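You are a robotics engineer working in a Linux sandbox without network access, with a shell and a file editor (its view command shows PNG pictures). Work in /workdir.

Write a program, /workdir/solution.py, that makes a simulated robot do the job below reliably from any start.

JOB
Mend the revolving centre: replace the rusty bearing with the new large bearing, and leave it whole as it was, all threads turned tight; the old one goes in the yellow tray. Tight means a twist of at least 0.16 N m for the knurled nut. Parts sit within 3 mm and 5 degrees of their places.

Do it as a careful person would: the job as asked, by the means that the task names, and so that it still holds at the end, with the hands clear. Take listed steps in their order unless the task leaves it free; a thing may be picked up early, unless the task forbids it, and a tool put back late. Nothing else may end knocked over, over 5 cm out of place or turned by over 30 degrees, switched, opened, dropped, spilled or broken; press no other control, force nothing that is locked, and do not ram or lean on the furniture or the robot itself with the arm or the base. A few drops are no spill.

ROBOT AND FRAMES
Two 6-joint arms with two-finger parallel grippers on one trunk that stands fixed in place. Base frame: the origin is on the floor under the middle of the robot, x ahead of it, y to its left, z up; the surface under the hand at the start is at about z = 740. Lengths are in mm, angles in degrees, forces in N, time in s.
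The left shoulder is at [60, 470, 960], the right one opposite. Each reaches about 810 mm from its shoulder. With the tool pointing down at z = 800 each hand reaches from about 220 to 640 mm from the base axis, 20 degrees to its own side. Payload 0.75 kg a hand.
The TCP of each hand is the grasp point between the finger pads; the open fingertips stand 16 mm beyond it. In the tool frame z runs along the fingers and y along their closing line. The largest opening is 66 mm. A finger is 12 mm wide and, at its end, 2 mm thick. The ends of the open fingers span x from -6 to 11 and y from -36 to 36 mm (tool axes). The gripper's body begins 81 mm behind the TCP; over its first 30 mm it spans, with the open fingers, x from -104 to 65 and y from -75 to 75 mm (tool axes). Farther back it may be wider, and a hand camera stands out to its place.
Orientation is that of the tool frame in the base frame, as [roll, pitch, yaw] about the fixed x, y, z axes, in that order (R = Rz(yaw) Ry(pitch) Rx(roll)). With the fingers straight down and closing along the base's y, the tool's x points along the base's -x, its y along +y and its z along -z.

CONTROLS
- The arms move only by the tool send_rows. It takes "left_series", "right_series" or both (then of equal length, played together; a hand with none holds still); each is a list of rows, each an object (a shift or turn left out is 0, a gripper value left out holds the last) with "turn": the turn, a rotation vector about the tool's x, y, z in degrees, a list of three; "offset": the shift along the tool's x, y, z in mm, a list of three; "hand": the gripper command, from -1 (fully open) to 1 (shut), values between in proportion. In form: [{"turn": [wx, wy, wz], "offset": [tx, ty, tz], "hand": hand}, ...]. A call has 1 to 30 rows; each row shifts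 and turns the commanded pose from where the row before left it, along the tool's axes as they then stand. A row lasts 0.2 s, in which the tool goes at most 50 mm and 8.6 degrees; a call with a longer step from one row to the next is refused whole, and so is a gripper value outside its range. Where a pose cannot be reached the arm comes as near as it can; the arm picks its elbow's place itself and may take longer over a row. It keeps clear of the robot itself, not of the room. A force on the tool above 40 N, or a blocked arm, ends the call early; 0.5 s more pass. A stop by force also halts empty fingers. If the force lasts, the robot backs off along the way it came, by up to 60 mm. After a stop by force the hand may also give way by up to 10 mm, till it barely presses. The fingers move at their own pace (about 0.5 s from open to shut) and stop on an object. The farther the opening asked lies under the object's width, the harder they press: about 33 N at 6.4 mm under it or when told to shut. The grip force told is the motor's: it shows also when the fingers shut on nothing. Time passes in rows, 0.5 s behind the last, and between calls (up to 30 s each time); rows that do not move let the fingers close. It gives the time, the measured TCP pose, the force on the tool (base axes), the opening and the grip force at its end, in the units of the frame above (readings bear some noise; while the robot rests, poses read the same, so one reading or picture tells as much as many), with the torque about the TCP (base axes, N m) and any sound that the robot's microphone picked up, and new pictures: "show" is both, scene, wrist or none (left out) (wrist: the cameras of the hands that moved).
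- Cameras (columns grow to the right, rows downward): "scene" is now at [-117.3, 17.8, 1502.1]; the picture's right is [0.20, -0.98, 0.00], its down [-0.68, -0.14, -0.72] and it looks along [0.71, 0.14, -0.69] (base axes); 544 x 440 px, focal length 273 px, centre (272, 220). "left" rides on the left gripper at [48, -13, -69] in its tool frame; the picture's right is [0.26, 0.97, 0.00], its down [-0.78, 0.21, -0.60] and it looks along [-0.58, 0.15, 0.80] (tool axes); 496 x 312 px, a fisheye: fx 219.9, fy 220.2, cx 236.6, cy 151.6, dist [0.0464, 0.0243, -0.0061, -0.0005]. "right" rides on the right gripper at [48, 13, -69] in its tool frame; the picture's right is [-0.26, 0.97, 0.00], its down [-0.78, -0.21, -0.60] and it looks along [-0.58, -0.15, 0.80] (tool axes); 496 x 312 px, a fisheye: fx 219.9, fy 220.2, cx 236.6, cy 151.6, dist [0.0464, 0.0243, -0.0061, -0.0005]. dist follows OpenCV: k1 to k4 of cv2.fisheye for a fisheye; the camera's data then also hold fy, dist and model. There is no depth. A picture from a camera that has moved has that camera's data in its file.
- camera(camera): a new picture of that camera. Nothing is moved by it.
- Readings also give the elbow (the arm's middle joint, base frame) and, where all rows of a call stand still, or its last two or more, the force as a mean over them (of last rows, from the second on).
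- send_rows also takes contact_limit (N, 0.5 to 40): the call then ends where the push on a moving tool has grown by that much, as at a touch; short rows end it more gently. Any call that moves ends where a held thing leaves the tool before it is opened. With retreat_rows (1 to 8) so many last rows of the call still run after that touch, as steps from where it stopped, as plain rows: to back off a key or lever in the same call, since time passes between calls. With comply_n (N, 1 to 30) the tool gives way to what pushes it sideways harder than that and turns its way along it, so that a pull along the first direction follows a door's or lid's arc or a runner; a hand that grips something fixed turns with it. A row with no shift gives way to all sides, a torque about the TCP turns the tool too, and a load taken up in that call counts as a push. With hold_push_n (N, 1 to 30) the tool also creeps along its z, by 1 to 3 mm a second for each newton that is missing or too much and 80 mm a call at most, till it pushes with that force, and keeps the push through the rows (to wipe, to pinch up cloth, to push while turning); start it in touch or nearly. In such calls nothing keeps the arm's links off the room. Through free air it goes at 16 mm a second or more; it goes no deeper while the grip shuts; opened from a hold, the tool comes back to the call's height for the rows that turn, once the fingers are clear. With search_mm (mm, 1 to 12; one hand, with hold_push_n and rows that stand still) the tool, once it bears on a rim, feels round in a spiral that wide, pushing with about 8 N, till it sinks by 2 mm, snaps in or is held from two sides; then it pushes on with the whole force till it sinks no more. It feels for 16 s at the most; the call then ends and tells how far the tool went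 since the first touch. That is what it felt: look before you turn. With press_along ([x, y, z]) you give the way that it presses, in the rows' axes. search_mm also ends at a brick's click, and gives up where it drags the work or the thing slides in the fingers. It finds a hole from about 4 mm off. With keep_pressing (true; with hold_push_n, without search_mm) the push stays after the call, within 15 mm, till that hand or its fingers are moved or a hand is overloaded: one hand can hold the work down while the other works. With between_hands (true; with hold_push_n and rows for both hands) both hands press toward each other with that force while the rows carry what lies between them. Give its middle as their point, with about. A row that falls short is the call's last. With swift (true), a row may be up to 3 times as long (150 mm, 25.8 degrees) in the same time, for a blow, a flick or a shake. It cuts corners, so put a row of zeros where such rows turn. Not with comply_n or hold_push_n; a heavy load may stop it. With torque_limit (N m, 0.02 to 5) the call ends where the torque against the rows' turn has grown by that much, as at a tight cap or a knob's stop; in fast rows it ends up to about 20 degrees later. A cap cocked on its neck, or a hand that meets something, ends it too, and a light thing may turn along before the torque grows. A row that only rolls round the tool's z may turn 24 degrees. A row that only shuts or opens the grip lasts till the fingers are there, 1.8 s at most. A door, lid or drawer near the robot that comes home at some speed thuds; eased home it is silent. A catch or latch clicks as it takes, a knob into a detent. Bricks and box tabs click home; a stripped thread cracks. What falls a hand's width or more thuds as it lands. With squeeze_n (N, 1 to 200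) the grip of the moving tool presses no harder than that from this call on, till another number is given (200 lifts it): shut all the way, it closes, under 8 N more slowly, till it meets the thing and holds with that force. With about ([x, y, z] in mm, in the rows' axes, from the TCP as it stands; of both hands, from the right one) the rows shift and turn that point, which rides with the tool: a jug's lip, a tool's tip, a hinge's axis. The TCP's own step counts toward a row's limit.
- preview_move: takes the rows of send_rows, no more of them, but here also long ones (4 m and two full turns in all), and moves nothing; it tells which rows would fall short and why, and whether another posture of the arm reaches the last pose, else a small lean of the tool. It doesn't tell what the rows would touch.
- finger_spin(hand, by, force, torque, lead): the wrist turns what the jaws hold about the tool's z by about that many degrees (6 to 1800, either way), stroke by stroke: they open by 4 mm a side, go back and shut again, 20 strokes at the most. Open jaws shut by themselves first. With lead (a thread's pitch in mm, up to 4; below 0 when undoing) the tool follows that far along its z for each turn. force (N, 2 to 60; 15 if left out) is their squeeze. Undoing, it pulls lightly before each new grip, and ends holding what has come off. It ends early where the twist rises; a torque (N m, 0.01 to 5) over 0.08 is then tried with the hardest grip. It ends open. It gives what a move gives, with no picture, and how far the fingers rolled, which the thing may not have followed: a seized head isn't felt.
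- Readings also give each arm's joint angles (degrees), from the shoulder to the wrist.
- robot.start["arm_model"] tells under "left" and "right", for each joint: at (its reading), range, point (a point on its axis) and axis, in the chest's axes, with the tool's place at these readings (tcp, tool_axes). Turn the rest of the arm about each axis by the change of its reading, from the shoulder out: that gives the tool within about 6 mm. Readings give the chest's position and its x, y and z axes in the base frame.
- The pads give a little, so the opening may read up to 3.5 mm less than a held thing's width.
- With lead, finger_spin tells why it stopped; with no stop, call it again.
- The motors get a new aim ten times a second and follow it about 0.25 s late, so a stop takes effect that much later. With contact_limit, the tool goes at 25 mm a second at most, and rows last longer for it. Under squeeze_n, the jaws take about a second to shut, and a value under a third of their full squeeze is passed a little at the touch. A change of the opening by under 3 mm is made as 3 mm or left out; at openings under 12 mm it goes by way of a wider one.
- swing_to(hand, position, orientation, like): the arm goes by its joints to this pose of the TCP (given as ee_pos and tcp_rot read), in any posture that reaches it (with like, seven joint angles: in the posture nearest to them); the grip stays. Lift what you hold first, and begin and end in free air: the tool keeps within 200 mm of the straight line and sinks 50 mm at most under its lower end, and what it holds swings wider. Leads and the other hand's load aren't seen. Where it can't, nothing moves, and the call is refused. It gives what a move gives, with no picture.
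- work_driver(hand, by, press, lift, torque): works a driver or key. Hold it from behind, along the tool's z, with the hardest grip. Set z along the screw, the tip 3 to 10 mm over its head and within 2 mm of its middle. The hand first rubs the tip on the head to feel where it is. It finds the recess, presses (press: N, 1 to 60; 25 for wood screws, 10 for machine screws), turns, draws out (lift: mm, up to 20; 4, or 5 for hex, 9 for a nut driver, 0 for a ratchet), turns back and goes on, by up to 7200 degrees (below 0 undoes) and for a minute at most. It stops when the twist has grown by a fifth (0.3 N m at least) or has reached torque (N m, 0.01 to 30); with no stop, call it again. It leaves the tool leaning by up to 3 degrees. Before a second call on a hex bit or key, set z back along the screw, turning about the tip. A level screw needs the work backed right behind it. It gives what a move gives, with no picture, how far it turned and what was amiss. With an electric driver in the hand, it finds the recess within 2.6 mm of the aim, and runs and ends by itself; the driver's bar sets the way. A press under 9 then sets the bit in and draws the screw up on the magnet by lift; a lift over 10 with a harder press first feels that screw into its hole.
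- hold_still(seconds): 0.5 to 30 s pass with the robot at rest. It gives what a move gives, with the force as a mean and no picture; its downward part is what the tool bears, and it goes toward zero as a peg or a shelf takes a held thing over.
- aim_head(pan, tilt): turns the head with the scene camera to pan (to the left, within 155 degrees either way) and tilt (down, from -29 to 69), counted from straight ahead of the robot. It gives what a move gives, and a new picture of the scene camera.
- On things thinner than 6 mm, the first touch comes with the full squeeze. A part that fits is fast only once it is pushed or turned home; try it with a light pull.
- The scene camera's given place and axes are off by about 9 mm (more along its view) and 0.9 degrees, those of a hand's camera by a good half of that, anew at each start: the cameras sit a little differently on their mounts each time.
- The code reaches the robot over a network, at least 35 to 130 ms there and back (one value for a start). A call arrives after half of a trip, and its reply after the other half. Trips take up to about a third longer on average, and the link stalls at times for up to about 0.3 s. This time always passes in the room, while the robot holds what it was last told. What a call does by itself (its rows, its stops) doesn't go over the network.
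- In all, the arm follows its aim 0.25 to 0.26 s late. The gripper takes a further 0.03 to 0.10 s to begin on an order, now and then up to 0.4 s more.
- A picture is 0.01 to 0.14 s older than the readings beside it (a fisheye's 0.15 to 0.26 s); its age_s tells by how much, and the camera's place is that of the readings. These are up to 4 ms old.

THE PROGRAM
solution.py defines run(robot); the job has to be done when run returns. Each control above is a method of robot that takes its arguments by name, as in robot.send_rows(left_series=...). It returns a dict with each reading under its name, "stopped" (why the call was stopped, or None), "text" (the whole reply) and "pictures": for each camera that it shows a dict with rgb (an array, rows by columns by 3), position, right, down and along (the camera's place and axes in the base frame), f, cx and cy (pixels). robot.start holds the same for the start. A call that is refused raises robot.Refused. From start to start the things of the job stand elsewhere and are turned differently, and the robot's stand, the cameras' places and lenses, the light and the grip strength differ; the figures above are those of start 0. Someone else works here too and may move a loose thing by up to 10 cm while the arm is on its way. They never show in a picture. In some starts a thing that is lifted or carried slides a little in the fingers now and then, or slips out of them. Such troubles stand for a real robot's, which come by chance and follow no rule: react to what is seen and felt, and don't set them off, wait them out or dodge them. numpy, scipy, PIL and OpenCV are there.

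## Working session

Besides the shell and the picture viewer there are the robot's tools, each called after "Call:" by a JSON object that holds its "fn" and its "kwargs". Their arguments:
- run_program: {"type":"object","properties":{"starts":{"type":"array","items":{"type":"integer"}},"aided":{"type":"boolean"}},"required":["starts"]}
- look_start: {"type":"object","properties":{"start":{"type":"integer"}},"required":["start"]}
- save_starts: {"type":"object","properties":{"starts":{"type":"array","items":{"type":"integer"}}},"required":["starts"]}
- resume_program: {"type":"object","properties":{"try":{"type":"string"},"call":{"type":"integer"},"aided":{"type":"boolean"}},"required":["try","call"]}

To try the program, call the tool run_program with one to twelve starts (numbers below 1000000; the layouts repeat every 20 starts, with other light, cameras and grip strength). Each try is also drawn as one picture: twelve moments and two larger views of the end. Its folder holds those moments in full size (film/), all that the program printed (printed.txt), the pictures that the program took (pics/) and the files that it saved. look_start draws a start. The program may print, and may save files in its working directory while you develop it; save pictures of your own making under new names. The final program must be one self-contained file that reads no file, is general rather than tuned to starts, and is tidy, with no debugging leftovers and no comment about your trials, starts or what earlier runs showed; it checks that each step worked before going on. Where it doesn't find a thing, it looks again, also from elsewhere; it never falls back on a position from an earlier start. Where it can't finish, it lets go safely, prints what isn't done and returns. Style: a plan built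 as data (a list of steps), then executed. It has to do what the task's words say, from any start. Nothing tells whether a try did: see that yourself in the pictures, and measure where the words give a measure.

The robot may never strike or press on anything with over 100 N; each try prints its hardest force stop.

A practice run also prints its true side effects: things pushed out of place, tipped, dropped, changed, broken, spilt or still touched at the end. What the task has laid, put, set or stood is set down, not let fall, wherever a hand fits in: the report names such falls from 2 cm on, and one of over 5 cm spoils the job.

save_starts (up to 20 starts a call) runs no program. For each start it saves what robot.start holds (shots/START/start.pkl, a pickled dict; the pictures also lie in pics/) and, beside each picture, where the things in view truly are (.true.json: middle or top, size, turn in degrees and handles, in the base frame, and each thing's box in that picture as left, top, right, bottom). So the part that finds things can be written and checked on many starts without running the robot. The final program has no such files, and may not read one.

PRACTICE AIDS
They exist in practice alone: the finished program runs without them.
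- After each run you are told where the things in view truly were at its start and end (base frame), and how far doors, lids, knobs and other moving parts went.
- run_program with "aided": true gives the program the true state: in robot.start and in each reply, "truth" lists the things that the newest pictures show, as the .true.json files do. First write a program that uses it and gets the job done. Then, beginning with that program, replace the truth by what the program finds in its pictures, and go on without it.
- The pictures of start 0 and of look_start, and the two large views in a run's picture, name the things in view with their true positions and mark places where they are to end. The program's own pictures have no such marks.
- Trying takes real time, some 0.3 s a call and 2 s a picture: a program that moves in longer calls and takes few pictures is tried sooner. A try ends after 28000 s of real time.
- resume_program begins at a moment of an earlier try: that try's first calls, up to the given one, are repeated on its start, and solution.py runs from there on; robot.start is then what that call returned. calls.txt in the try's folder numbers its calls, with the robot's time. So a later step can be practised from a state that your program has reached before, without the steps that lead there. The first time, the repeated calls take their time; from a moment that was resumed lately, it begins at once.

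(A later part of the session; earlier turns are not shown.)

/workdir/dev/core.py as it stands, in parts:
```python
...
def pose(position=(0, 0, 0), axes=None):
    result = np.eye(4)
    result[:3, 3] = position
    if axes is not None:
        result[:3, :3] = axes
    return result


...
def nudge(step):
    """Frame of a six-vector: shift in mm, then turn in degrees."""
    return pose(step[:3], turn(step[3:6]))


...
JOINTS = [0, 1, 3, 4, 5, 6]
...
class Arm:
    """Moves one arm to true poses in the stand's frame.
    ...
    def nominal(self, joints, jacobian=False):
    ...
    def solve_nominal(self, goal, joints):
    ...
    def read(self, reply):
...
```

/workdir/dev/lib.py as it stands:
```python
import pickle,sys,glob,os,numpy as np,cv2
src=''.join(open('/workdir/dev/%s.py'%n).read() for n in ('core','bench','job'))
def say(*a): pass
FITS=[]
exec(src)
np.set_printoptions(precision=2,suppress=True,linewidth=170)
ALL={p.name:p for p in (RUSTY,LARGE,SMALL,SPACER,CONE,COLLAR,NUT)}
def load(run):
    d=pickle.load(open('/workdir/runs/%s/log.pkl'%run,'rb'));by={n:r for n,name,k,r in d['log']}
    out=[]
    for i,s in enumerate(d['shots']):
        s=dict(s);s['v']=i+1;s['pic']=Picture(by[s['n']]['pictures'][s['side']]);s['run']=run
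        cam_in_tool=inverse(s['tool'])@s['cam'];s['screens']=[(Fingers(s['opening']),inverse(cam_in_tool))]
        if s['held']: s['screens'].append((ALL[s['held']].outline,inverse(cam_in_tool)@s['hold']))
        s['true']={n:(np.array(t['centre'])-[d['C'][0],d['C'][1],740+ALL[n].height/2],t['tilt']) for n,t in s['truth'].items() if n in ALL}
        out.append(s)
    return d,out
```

```bash
cd /workdir; grep -v '^   v' runs/016_start29/log.txt | cut -c1-150 | sed 's/^ *//' | head -90
```

```text
STEP 0 find the centre, the new bearing and the tray call 0 t0 cpu0 
calibrated right [ 8.6 -1.6 -0.5 -0.  -0.   0.3  0.3  0.  -0.1 -0.7 -1.  -1.2 -4.7 -0.6 -0.6 -0.  -0.4  0.3 -0.1  0.   0.1 -0.  -0.  -0. ]
STEP 1 unscrew the knurled nut call 16 t23 cpu1 [ 0.  -1.1 -0.8 -0.1  0.3  0. ]
on spindle knurled nut 0.93 0.16 [ -0.   -0.6 122.3] [  0.   0. 124.] t0
settle [ 0.3 -0.2 -1.2] 3
held 0.81 [ 0.1 -0.2  0.7  0.1  0.4  0. ] truth [  0.   0. 124.] t0 est [ -0.4  -0.3 124.1] hold [-0.3 -0.2  0.8]
turn -4 [ -0.3  -0.3 124.2] 26.6 [1. 1. 1.] M -0.32 j6 118.0 False
turn -4 [ -0.4  -0.4 124.2] 26.6 [ 1.  2. -0.] M -0.32 j6 114.2 False
turn -4 [ -0.4  -0.3 124.2] 26.6 [1. 2. 1.] M -0.26 j6 110.0 False
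turn -4 [ -0.4  -0.5 124.2] 26.6 [2. 2. 1.] M -0.2 j6 105.9 False
turn -4 [ -0.4  -0.4 124.1] 26.6 [1. 3. 2.] M -0.2 j6 102.0 False
turn -4 [ -0.3  -0.4 124.1] 26.6 [4. 6. 4.] M -0.12 j6 97.9 False
turn -4 [ -0.5  -0.4 124.3] 26.6 [-4. -3. -0.] M -0.09 j6 93.8 False
turn -4 [ -0.3  -0.4 124.2] 26.6 [5. 6. 4.] M -0.04 j6 89.7 False
turn -4 [ -0.5  -0.4 124.3] 26.6 [-4. -5. -1.] M -0.04 j6 85.6 False
turn -204 [  0.   -0.1 125.2] 26.6 [-3. -2.  0.] M -0.06 j6 -118.1 False
settle [ 0.7  0.6 -0.2] 1
held 0.89 [ 0.7 -0.3 -0.7  0.2 -0.1  0. ] truth [  0.   0. 125.] t0 est [ -0.2  -0.8 124.6] hold [-0.6 -0.3  0.8]
turn -240 [ -0.5   0.1 125.7] 26.3 [-1. -1.  1.] M -0.04 j6 -117.9 False
settle [-0.6 -2.3 -2.1] 4
held 0.79 [ 0.1 -0.3  0.2  0.2  3.2 -0. ] truth [  0.   0. 126.] t0 est [ -0.3  -0.2 125.9] hold [-2.3 -0.3  1.8]
turn -240 [ -0.1  -0.1 126.7] 26.3 [-2. -3.  1.] M -0.07 j6 -117.9 False
settle [-0.2  1.  -1.3] 3
held 0.81 [ 0.2 -0.3  0.5  0.2 -0.2  0. ] truth [  0.   0. 127.] t0 est [ -0.4  -0.3 127.1] hold [ 0.3 -0.3  2.9]
turn -240 [ -0.1   0.2 128.1] 26.3 [-4. -4.  1.] M -0.04 j6 -117.8 False
settle [-0.7 -0.1 -6. ] 4
held 0.80 [ 0.3 -0.4 -0.2  0.2 -0.4  0. ] truth [  0.   0. 128.] t0 est [ -0.3  -0.4 127.9] hold [-0.6 -0.4  6.1]
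turn -240 [  0.1   0.3 128.7] 26.3 [2. 2. 9.] M -0.06 j6 -118.3 False
settle [ 0.2  1.4 10.5] 4
held 0.74 [ 0.5 -0.1  0.6  0.  -0.1 -0. ] truth [  0.   0. 129.] t0 est [ -0.4  -0.7 129.3] hold [  0.8  -0.1 -11.1]
turn -240 [ -0.   -0.3 130. ] 25.8 [ 5.  7. -0.] M -0.03 j6 -118.3 False
settle [-0.2  0.5  5.2] 4
held 0.74 [ 0.  -0.1  0.3  0.1  0.3 -0. ] truth [  0.   0. 130.] t0 est [ -0.5  -0.2 130.3] hold [ 0.6 -0.1 -5.7]
turn -240 [  0.2  -0.1 131.5] 26.3 [-3. -4. -1.] M -0.11 j6 -118.0 False
settle [ 1.4 -0.6  0. ] 4
held 0.79 [ 0.2 -0.3 -0.5  0.1  0.3 -0. ] truth [  0.   0. 131.] t0 est [ -0.4  -0.3 131. ] hold [-1.3 -0.3  0.5]
turn -240 [ -0.1  -0.2 132.1] 26.3 [-1. -1.  0.] M -0.07 j6 -117.9 False
pull 0.063161754019319 [-2. -2. -6.]
held 0.78 [ 0.3 -0.3 -0.2  0.   0.1 -0. ] truth [  0.   0. 132.] t0 est [ -0.3  -0.5 131.9] hold [-1.1 -0.3  0.4]
turn -240 [  0.1   0.  132.7] 26.3 [0. 2. 2.] M -0.03 j6 -118.1 False
pull 0.2480450658273412 [-1. -2. -9.]
settle [-0.1 -1.4  1.5] 4
held 0.79 [ 0.3 -0.2  0.3  0.   0.1 -0. ] truth [  0.   0. 133.] t0 est [ -0.3  -0.4 133.2] hold [-1.5 -0.2 -1.8]
turn -240 [ -0.1  -0.1 133.4] 26.3 [-1. -1. -1.] M 0.03 j6 -118.4 False
pull 0.2364101959875029 [ 6.  8. -1.]
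settle [ 0.6 -1.  -0.7] 4
held 0.79 [ 0.1 -0.3 -0.5  0.1  0.1 -0. ] truth [  0.   0. 133.] t0 est [ -0.5  -0.2 133.2] hold [-1.4 -0.3  1.3]
STOP stopped in row 5 (right hand): the held thing left the tool; the commanded pose is now the measured one [-1. -1.  1.]
turn -240 [-15.3  11.6 132.9] 0.0 [-1. -1.  1.] M 0.0 j6 6.8 True
GRIP knurled nut 0.0 [-15.3  11.6 132.9]
TROUBLE remove the knurled nut has left the fingers
on spindle knurled nut 0.89 0.41 [  0.1   0.1 132. ] [  0.   0. 133.] t0
on spindle knurled nut 0.88 0.24 [  0.   -0.1 136.2] [  0.   0. 133.] t0
settle [0.4 1.5 3.1] 4
settle [ 0.1 -1.2 -6.4] 4
held 0.83 [-0.  -0.3 -3.5  0.1  0.5 -0. ] truth [  0.   0. 133.] t0 est [ -0.4  -0.1 132.9] hold [-1.5 -0.4  9.6]
turn -4 [ -0.5  -0.1 132.7] 26.6 [4. 5. 5.] M -0.06 j6 117.5 False
turn -4 [ -0.5  -0.2 132.7] 26.6 [4. 6. 6.] M -0.08 j6 113.6 False
turn -4 [ -0.4  -0.1 132.8] 26.6 [3. 5. 5.] M -0.09 j6 109.4 False
turn -4 [ -0.5  -0.3 132.8] 26.6 [3. 4. 5.] M -0.03 j6 105.3 False
turn -4 [ -0.5  -0.2 132.8] 26.6 [3. 5. 5.] M -0.08 j6 101.5 False
turn -4 [ -0.3  -0.2 132.9] 26.6 [2. 4. 5.] M -0.09 j6 97.7 False
turn -4 [ -0.5  -0.3 132.8] 26.6 [0. 1. 4.] M -0.08 j6 93.6 False
turn -4 [ -0.4  -0.4 132.9] 26.6 [2. 3. 6.] M -0.07 j6 89.4 False
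turn -4 [ -0.3  -0.2 132.8] 26.6 [3. 4. 6.] M -0.08 j6 85.7 False
turn -204 [  0.3   0.6 133.5] 26.6 [2. 4. 6.] M -0.03 j6 -118.3 False
pull 3.0250386771091087 [-1.  0. -2.]
SOUND ['heard: thud']
STOP stopped in row 9 (right hand): the held thing left the tool; the commanded pose is now the measured one [4. 5. 1.]
GRIP knurled nut 0.0 [  0.2  -0.3 156.4]
TROUBLE remove the knurled nut has left the fingers
on spindle knurled nut 0.33 0.91 [ -0.3   0.4 125.8] [ 55. -29.   0.] t180
scan large bearing 0.45 0.03 [  70.8 -171.9    0. ] [-76. -33.   0.] t0
scan knurled nut 0.23 0.81 [ 55.1 -29.3  -0.1] [ 55. -29.   0.] t180
scan knurled nut 0.33 0.84 [ 54.7 -29.7  -0.1] [ 55. -29.   0.] t180
STEP 2 screw the knurled nut tight call 192 t325 cpu5 [-0.  -1.6 -0.6  0.1  0.  -0. ]
scan knurled nut 0.32 0.82 [ 54.6 -29.7  -0.1] [ 55. -29.   0.] t180
scan knurled nut 0.33 0.83 [ 54.6 -29.9  -0.1] [ 55. -29.   0.] t180
scan knurled nut 0.31 0.80 [ 54.8 -29.4  -0.1] [ 55. -29.   0.] t180
TROUBLE fasten no hand gets at the knurled nut
scan knurled nut 0.35 0.82 [ 54.7 -29.7  -0.1] [ 55. -29.   0.] t180
scan knurled nut 0.32 0.77 [ 55.  -29.8  -0.1] [ 55. -29.   0.] t180
scan knurled nut 0.33 0.84 [ 54.6 -29.6  -0.1] [ 55. -29.   0.] t180
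TROUBLE fasten no hand gets at the knurled nut
scan knurled nut 0.33 0.79 [ 54.7 -29.6  -0.1] [ 55. -29.   0.] t180
scan knurled nut 0.34 0.81 [ 54.6 -29.6  -0.1] [ 55. -29.   0.] t180
scan knurled nut 0.34 0.81 [ 54.5 -29.6  -0.1] [ 55. -29.   0.] t180
TROUBLE fasten no hand gets at the knurled nut
scan knurled nut 0.33 0.83 [ 54.5 -29.6  -0.1] [ 55. -29.   0.] t180
scan knurled nut 0.32 0.82 [ 54.6 -29.6  -0.1] [ 55. -29.   0.] t180
```

```bash
cd /workdir; grep -v '^   v' runs/016_start32/log.txt | sed 's/^ *//' | grep -B14 -A12 'GRIP' | cut -c1-150; for s in 21 32 35; do echo == $s; grep -A22 'STOP.*torque' runs/016_start$s/log.txt | grep 'turn\|STOP' | sed 's/.*row \([0-9]*\).*/| row \1:/; s/ *turn \([-0-9]*\) .* M \([-0-9.]*\) j6.*/\1=\2/' | tr '\n' ' '; echo; grep 'turn -4 ' runs/016_start$s/log.txt | sed 's/.* M \([-0-9.]*\) j6.*/\1/' | tr '\n' ' '; echo; grep 'pull\|start \[' runs/016_start$s/log.txt | sed 's/ *pull \(....\).*/\1/' | tr '\n' ' '; echo; done
```

```text
settle [ 0.8 -0.6  1. ] 3
held 0.74 [ 0.3  0.2  0.1 -0.2 -0.4 -0. ] truth [  0.   0. 131.] t0 est [ -0.4   0.1 130.6] hold [ 0.3  0.2 -1. ]
turn -240 [ -0.5   0.4 131.4] 26.8 [-1.  1.  1.] M -0.06 j6 117.8 False
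pull 0.3402111904798346 [ -3.   2. -10.]
settle [-1.1  0.2  0.4] 1
held 0.71 [ 0.3  0.3 -0.1 -0.2  0.3  0. ] truth [  0.   0. 132.] t0 est [ -0.4   0.1 131.6] hold [-1.7  0.3 -0.4]
turn -240 [ -0.4   0.3 132.6] 26.4 [-1.  2.  1.] M -0.06 j6 118.0 False
pull 0.24988469968920413 [ -0.   2. -10.]
held 0.73 [ 0.2  0.2 -0.  -0.   0.2 -0. ] truth [  0.   0. 133.] t0 est [ -0.4   0.2 132.9] hold [ 0.2  0.2 -1.1]
turn -240 [ -0.3  -0.1 133.7] 26.4 [-0. -1. -0.] M -0.06 j6 118.2 False
pull 2.577491434244081 [ 2. -3. -1.]
scan large bearing 0.43 0.03 [ 98.9 -33.1  -0. ] [  22. -125.    0.] t0
SOUND ['heard: thud']
STOP stopped in row 5 (left hand): the held thing left the tool; the commanded pose is now the measured one [ 0. -1.  1.]
GRIP knurled nut 0.0 [-99.5  57.2  44.7]
TROUBLE remove the knurled nut has left the fingers
scan knurled nut 0.22 0.83 [-87.8  51.1  -0.2] [-89.  49.   0.] t0
STEP 2 screw the knurled nut tight call 129 t200 cpu3 [ 0.1 -1.4 -0.7  0.1  0.5 -0.2]
scan knurled nut 0.30 0.81 [-87.7  51.1  -0.2] [-89.  49.   0.] t0
settle [-0.8 -0.3 -0.4] 2
picked knurled nut left lean 0 op 26.3 [ 0.9  0.  18.5]
held 0.78 [ 0.1  0.1  0.1  0.1 -0.8  0. ] truth [ -2.  -2. 157.] t0 est [ -2.4  -1.6 156.5] hold [-0.5  0.1  0.4]
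settle [ 0.5 -0.5  0.5] 3
settle [ 0.1 -0.2  0.6] 2
start [  0.5   0.1 132.6] [ 0. -0.  1.] 26.2
held 0.94 [ 0.   0.1  0.2 -0.1 -1.1 -0. ] truth [  0.   0. 133.] t0 est [ -0.5  -0.1 132.9] hold [-2.1  0.1  0.8]
turn 240 [ -0.7  -0.3 131.9] 26.2 [ 0.  0. -0.] M 0.09 j6 -120.5 False
== 21
| row 3: 240=-0.21 5=0.21 5=0.23 5=0.31 5=0.36 -4=-0.31 -4=-0.29 -4=-0.25 -4=-0.11 -4=-0.1 -4=-0.08 -4=-0.09 -4=-0.08 | row 3: 240=-0.32 5=0.33 5=0.5 -4=-0.3 -4=-0.22 -4=-0.24 -4=-0.36 -4=-0.35 -4=-0.27 -4=-0.25 -4=-0.18 -4=-0.14 -204=-0.06 
-0.36 -0.32 -0.28 -0.22 -0.2 -0.16 -0.13 -0.09 -0.07 -0.31 -0.29 -0.25 -0.11 -0.1 -0.08 -0.09 -0.08 -0.06 -0.3 -0.22 -0.24 -0.36 -0.35 -0.27 -0.25 -0.18 -0.14 
0.37 0.27 3.16     start [  0.3  -0.4 132. ] [-3.  2. -2.] 27.0 0.44 2.26 2.94     start [  0.8  -1.  133.9] [ 1. -0.  1.] 26.2 0.30 0.33 5.44 
== 32
| row 3: 240=-0.33 5=0.33 5=0.45 -4=-0.21 -4=-0.16 -4=-0.21 -4=-0.33 -4=-0.3 -4=-0.3 -4=-0.26 -4=-0.15 -4=-0.09 -204=-0.04 | row 30: 240=-0.26 5=0.32 5=0.36 -4=-0.33 -4=-0.3 -4=-0.26 -4=-0.23 -4=-0.19 -4=-0.13 -4=-0.05 -4=-0.08 -4=-0.08 -204=-0.09 
-0.37 -0.32 -0.3 -0.27 -0.19 -0.12 -0.09 -0.05 -0.07 -0.21 -0.16 -0.21 -0.33 -0.3 -0.3 -0.26 -0.15 -0.09 -0.33 -0.3 -0.26 -0.23 -0.19 -0.13 -0.05 -0.08 -0.08 
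0.34 0.24 2.57     start [  0.5   0.1 132.6] [ 0. -0.  1.] 26.2 0.22 0.16 3.31     start [ -0.1  -0.  132.9] [ 2. -1.  4.] 26.3 0.20 0.33 3.61 
== 35
| row 30: 240=-0.23 5=0.22 5=0.24 5=0.3 5=0.33 5=0.37 -4=-0.22 -4=-0.11 -4=-0.28 -4=-0.34 -4=-0.29 -4=-0.27 -4=-0.21 -4=-0.19 | row 3: 240=-0.25 5=0.36 -4=-0.3 -4=-0.28 -4=-0.23 -4=-0.16 -4=-0.12 -4=-0.06 -4=-0.12 -4=-0.06 -4=-0.07 -204=-0.06 
-0.36 -0.31 -0.22 -0.25 -0.18 -0.11 -0.03 -0.09 -0.08 -0.22 -0.11 -0.28 -0.34 -0.29 -0.27 -0.21 -0.19 -0.1 -0.3 -0.28 -0.23 -0.16 -0.12 -0.06 -0.12 -0.06 -0.07 
0.05 0.21 5.34     start [ -0.1  -0.1 132.5] [-1.  1.  2.] 27.0 0.21 0.06 4.52     start [ -0.1  -0.7 132.2] [ 0. -0.  1.] 26.5 0.20 0.15 5.31 
```

```bash
cd /workdir; cat > /tmp/t10.py <<'EOF'
exec(open('/workdir/dev/lib.py').read())
np.set_printoptions(precision=1,suppress=True,linewidth=170)
d=pickle.load(open('/workdir/runs/016_start29/log.pkl','rb'))
class R: start=d['start']
a=Arm(R,'right',pose())
cmd=None;q=None
for n,name,k,r in d['log']:
    if name=='swing_to' and k['hand']=='right':
        cmd=pose(k['position'],Rotation.from_euler('xyz',k['orientation'],degrees=True).as_matrix());q=np.array(k['like'])[JOINTS]
    elif name=='send_rows' and 'right_series' in k and cmd is not None:
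        for row in k['right_series']:
            cmd=cmd@nudge(np.r_[row.get('offset',[0,0,0]),row.get('turn',[0,0,0])]);q=a.solve_nominal(cmd,q)
        a.read(r)
        if r['stopped']: break
        if 48<n<92 and len(k['right_series'])>1: print(n,len(k['right_series']),'t%.1f'%r['clock'],'aim',q,'aim-q',q-a.joints,'tcp err',(cmd-a.nominal(a.joints))[:3,3],a.force, [x for x in r if 'short' in x])
EOF
python3 /tmp/t10.py
```

```text
49 10 t69.9 aim [ 50.8  59.2  23.2   0.8  95.8 121.2] aim-q [-0.1 -1.9 -0.5  0.   0.1  0.7] tcp err [ 2.3  2.2 22.3] [ 3.1  4.6 -0.1] []
50 13 t73.1 aim [ 50.6  58.9  23.8   0.7  95.3 121.3] aim-q [-0.1 -1.2 -0.2  0.  -0.1  0.1] tcp err [ 1.8  1.4 13.1] [3.3 2.8 1. ] []
51 13 t76.2 aim [ 50.6  58.9  24.3   0.8  95.  121.3] aim-q [ 0.  -1.5  0.2 -0.1 -0.7  0.1] tcp err [ 2.6  2.6 14.2] [-4.5 -5.8 -0.6] []
52 13 t79.4 aim [ 50.6  58.8  24.7   0.7  94.6 121.3] aim-q [ 0.  -1.1 -0.6  0.   0.1  0.1] tcp err [ 1.7  2.4 14.4] [2.6 2.6 1.2] []
53 13 t82.5 aim [ 50.6  58.9  24.6   0.8  94.8 121.3] aim-q [-0.1 -2.   1.4 -0.1 -0.9  0. ] tcp err [ 1.8  0.5 13.3] [-2.2 -2.9 -0.7] []
57 10 t87.0 aim [  50.7   58.9   24.6    0.7   94.8 -118.7] aim-q [ 0.  -1.4  0.4 -0.  -0.7 -0.8] tcp err [ 1.9  2.4 12.6] [-1.8 -2.8  1.2] []
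60 10 t91.6 aim [ 50.6  58.8  24.    0.7  95.1 121.2] aim-q [-0.1 -1.6  0.3  0.1 -0.7  0.7] tcp err [ 2.5  2.3 15.2] [-3.  -2.3 -0.2] []
61 13 t94.8 aim [ 50.6  58.4  25.    0.7  94.5 121.2] aim-q [ 0.1 -1.6 -0.2 -0.2  0.1  0.3] tcp err [ 1.   1.8 17.4] [3.4 4.  0. ] []
62 13 t98.0 aim [ 50.7  58.4  25.    0.6  95.  121.4] aim-q [-0.1 -1.8 -0.4 -0.1  0.2  0.1] tcp err [ 2.5  1.4 20.2] [3.9 5.5 0.4] []
63 13 t101.1 aim [ 50.6  58.3  24.9   0.7  95.1 121.3] aim-q [-0.  -2.2  1.   0.1 -1.   0. ] tcp err [ 1.9  2.6 17.4] [-3.2 -4.3 -0.5] []
67 10 t105.5 aim [  50.7   58.3   24.9    0.6   95.1 -118.7] aim-q [-0.2 -1.4 -0.1 -0.3 -0.4 -0.9] tcp err [ 4.1  0.7 14.3] [-4.5 -4.3  0.6] []
70 10 t110.2 aim [ 50.8  57.7  25.    0.9  95.2 121.2] aim-q [-0.  -1.9 -0.1 -0.  -0.5  0.6] tcp err [ 2.9  3.1 20.1] [-2.8 -2.4 -1.3] []
71 13 t113.4 aim [ 50.6  57.9  25.2   0.8  94.8 121.3] aim-q [-0.1 -1.7  0.4  0.  -0.3  0.1] tcp err [ 1.5  1.  14.9] [ 3.2  3.1 -0.1] []
72 13 t116.5 aim [ 50.6  58.1  25.5   0.8  94.7 121.2] aim-q [-0.  -1.9 -0.9 -0.   0.4  0.1] tcp err [ 2.8  2.4 24.2] [ 5.9  6.8 -0.1] []
73 13 t119.7 aim [ 50.6  58.   25.2   0.8  95.1 121.2] aim-q [-0.1 -1.5  1.  -0.  -0.8  0. ] tcp err [ 1.6  0.6 10.2] [1.5 2.6 0.1] []
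74 13 t122.8 aim [ 50.6  58.2  25.5   0.8  94.7 121.2] aim-q [-0.  -0.9 -0.1 -0.  -0.2  0. ] tcp err [1.3 1.1 9.5] [2.1 1.  1.4] []
78 10 t127.6 aim [  50.6   58.2   25.5    0.7   94.8 -118.8] aim-q [-0.1 -1.   0.3 -0.2 -0.5 -0.5] tcp err [2.9 0.4 8.8] [2.1 2.4 8.6] []
81 10 t131.9 aim [ 50.7  57.8  25.4   0.9  95.  121.2] aim-q [-0.  -2.5  1.8 -0.1 -1.5  0.9] tcp err [ 2.1  1.7 16.3] [-3.8 -5.1 -1.1] []
82 13 t135.1 aim [ 50.6  58.5  25.3   0.7  94.9 121.2] aim-q [-0.  -1.6  0.2 -0.1 -0.3  0.1] tcp err [ 1.8  1.2 15.3] [-1.  -0.7 -0.6] []
83 13 t138.2 aim [ 50.6  58.3  25.4   0.7  94.8 121.3] aim-q [-0.1 -1.9 -0.3  0.   0.  -0. ] tcp err [ 2.9  1.6 20.6] [ 4.   5.4 -0.3] []
84 13 t141.4 aim [ 50.6  58.1  25.2   0.7  95.  121.2] aim-q [-0.1 -1.4  0.8  0.  -0.8 -0.1] tcp err [ 2.   1.1 10.7] [ 0.1 -0.9  0.1] []
85 13 t144.6 aim [ 50.6  58.2  25.5   0.8  94.6 121.2] aim-q [-0.  -2.  -0.8 -0.   0.4 -0. ] tcp err [ 2.4  2.7 24.9] [ 5.6  6.9 -0.3] []
89 10 t148.9 aim [  50.6   58.2   25.5    0.7   94.6 -118.8] aim-q [-0.3 -2.3 -0.2 -0.2  0.1 -0.5] tcp err [ 4.6  0.3 24.1] [ 4.7  6.9 -0.3] []
```

```bash
cd /workdir; cat dev/exp5.py; ls runs | tr '\n' ' '; grep -h settle runs/016_start{21,32,35}/log.txt runs/015*/log.txt | python3 -c "
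import sys,re,numpy as np
R=np.array([[float(x) for x in re.findall(r'-?[\d.]+',l)] for l in sys.stdin])
print(len(R),np.bincount(R[:,3].astype(int)),'xy pct',np.percentile(np.hypot(R[:,0],R[:,1]),[50,90,99]),'z',np.percentile(abs(R[:,2]),[50,90,99]))"
```

```text
def run(robot):
    robot=Logged(robot)
    C=np.array(robot.truth['knurled nut']['centre'])
    stand=pose([C[0],C[1],740])
    A=Arm(robot,'left',stand);B=Arm(robot,'right',stand)
    B.swing(pose([250-C[0],-350-C[1],300],hand_axes(30)))
    hd=np.degrees(np.arctan2(C[1]-470,C[0]-60))
    G=pose([-40,90,130],hand_axes(hd))
    A.swing(shifted(G,[0,0,80]));A.move(G)
    aim0=A.solve(G)+A.lead(A.joints,np.zeros(6));q0=A.solve(G)
    up=(A.solve(shifted(G,[0,0,15]))-q0)
    band=np.array([.35,.75,.6,.25,-.45,0]);rng=np.random.default_rng(1);out={}
    def dither(p,n,a): return [aim0+a*band*(1-k/n)*np.cos(2*np.pi*k/p) for k in range(n+1)]
    S={'p2':dither(2,14,3),'p2b':dither(2,14,5),'p4':dither(4,16,2.2),'p4l':dither(4,28,1.8),'p3':dither(3,18,2.6),'p6':dither(6,24,1.6),
       'b1':[aim0+up]*3+[aim0],'b4':[aim0+up]*3+[aim0+up*(1-k/4) for k in range(1,5)]}
    for name,aims in S.items():
        out[name]=[]
        for i in range(6):
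            A.send([aim0+rng.choice([-1,1],6)*np.abs(band)*2.2]*2)
            A.send(aims);a=aim0-A.joints
            out[name].append(np.r_[a,A.where[:3,3]-G[:3,3]])
        A.rows([{}]*8);out[name].append(np.r_[aim0-A.joints,A.where[:3,3]-G[:3,3]])
    pickle.dump(out,open('out.pkl','wb'))
002_start0 003_start0 004_start0 004_start1 004_start11 004_start2 004_start3 004_start4 004_start8 004_start9 005_start1 006_start1 007_start1 008_start1 008_start2 008_start3 008_start4 009_start1 009_start2 009_start3 010_start1 010_start2 010_start3 011_start1 012_start1 013_start20 013_start21 013_start22 013_start23 013_start24 013_start25 013_start26 013_start27 013_start28 013_start29 014_start27 015_start21 015_start24 015_start26 015_start28 016_start21 016_start29 016_start32 016_start35 209 [ 0 62 43 36 68] xy pct [0.76157731 1.61245155 2.76000086] z [0.8   1.8   4.772]
```

```bash
cd /workdir; ls; ls dev; wc -l dev/*.py; cat dev/plan.txt; cat dev/build.sh
```

```text
__pycache__
dev
pics
runs
shots
solution.py
start0
an1.py
an2.py
an3.py
an4.py
an5.py
bench.py
build.sh
cal_finger.py
cal_parts.py
cal_stand.py
cam.py
core.py
core_v1.py
dbg.py
ed.py
exp1.py
exp2.py
exp3.py
exp4.py
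exp5.py
exp6.py
exp7.py
exp_base.py
fit.py
job.py
job_v1.py
kin.py
lib.py
mock.py
mont.py
plan.txt
plot.py
resume.txt
standfit.pkl
    21 dev/an1.py
    27 dev/an2.py
    28 dev/an3.py
     7 dev/an4.py
    14 dev/an5.py
   230 dev/bench.py
    62 dev/cal_finger.py
    34 dev/cal_parts.py
    92 dev/cal_stand.py
    36 dev/cam.py
   732 dev/core.py
   656 dev/core_v1.py
    82 dev/dbg.py
     9 dev/ed.py
    40 dev/exp1.py
    58 dev/exp2.py
    77 dev/exp3.py
    87 dev/exp4.py
    24 dev/exp5.py
   117 dev/exp6.py
    37 dev/exp7.py
   109 dev/exp_base.py
    37 dev/fit.py
   743 dev/job.py
   569 dev/job_v1.py
    29 dev/kin.py
    17 dev/lib.py
    52 dev/mock.py
    20 dev/mont.py
    17 dev/plot.py
  4063 total
[PLAN[0],PLAN[1],PLAN[12],PLAN[1],PLAN[12],PLAN[1]]
#!/bin/bash
# build.sh dev | final
cd /workdir
if [ "$1" = final ]; then cat dev/core.py dev/bench.py dev/job.py | grep -v '#D$' > solution.py
else cat dev/core.py dev/bench.py dev/job.py dev/dbg.py > solution.py; fi
python3 -m py_compile solution.py; python3 -m pyflakes solution.py 2>/dev/null | head
```

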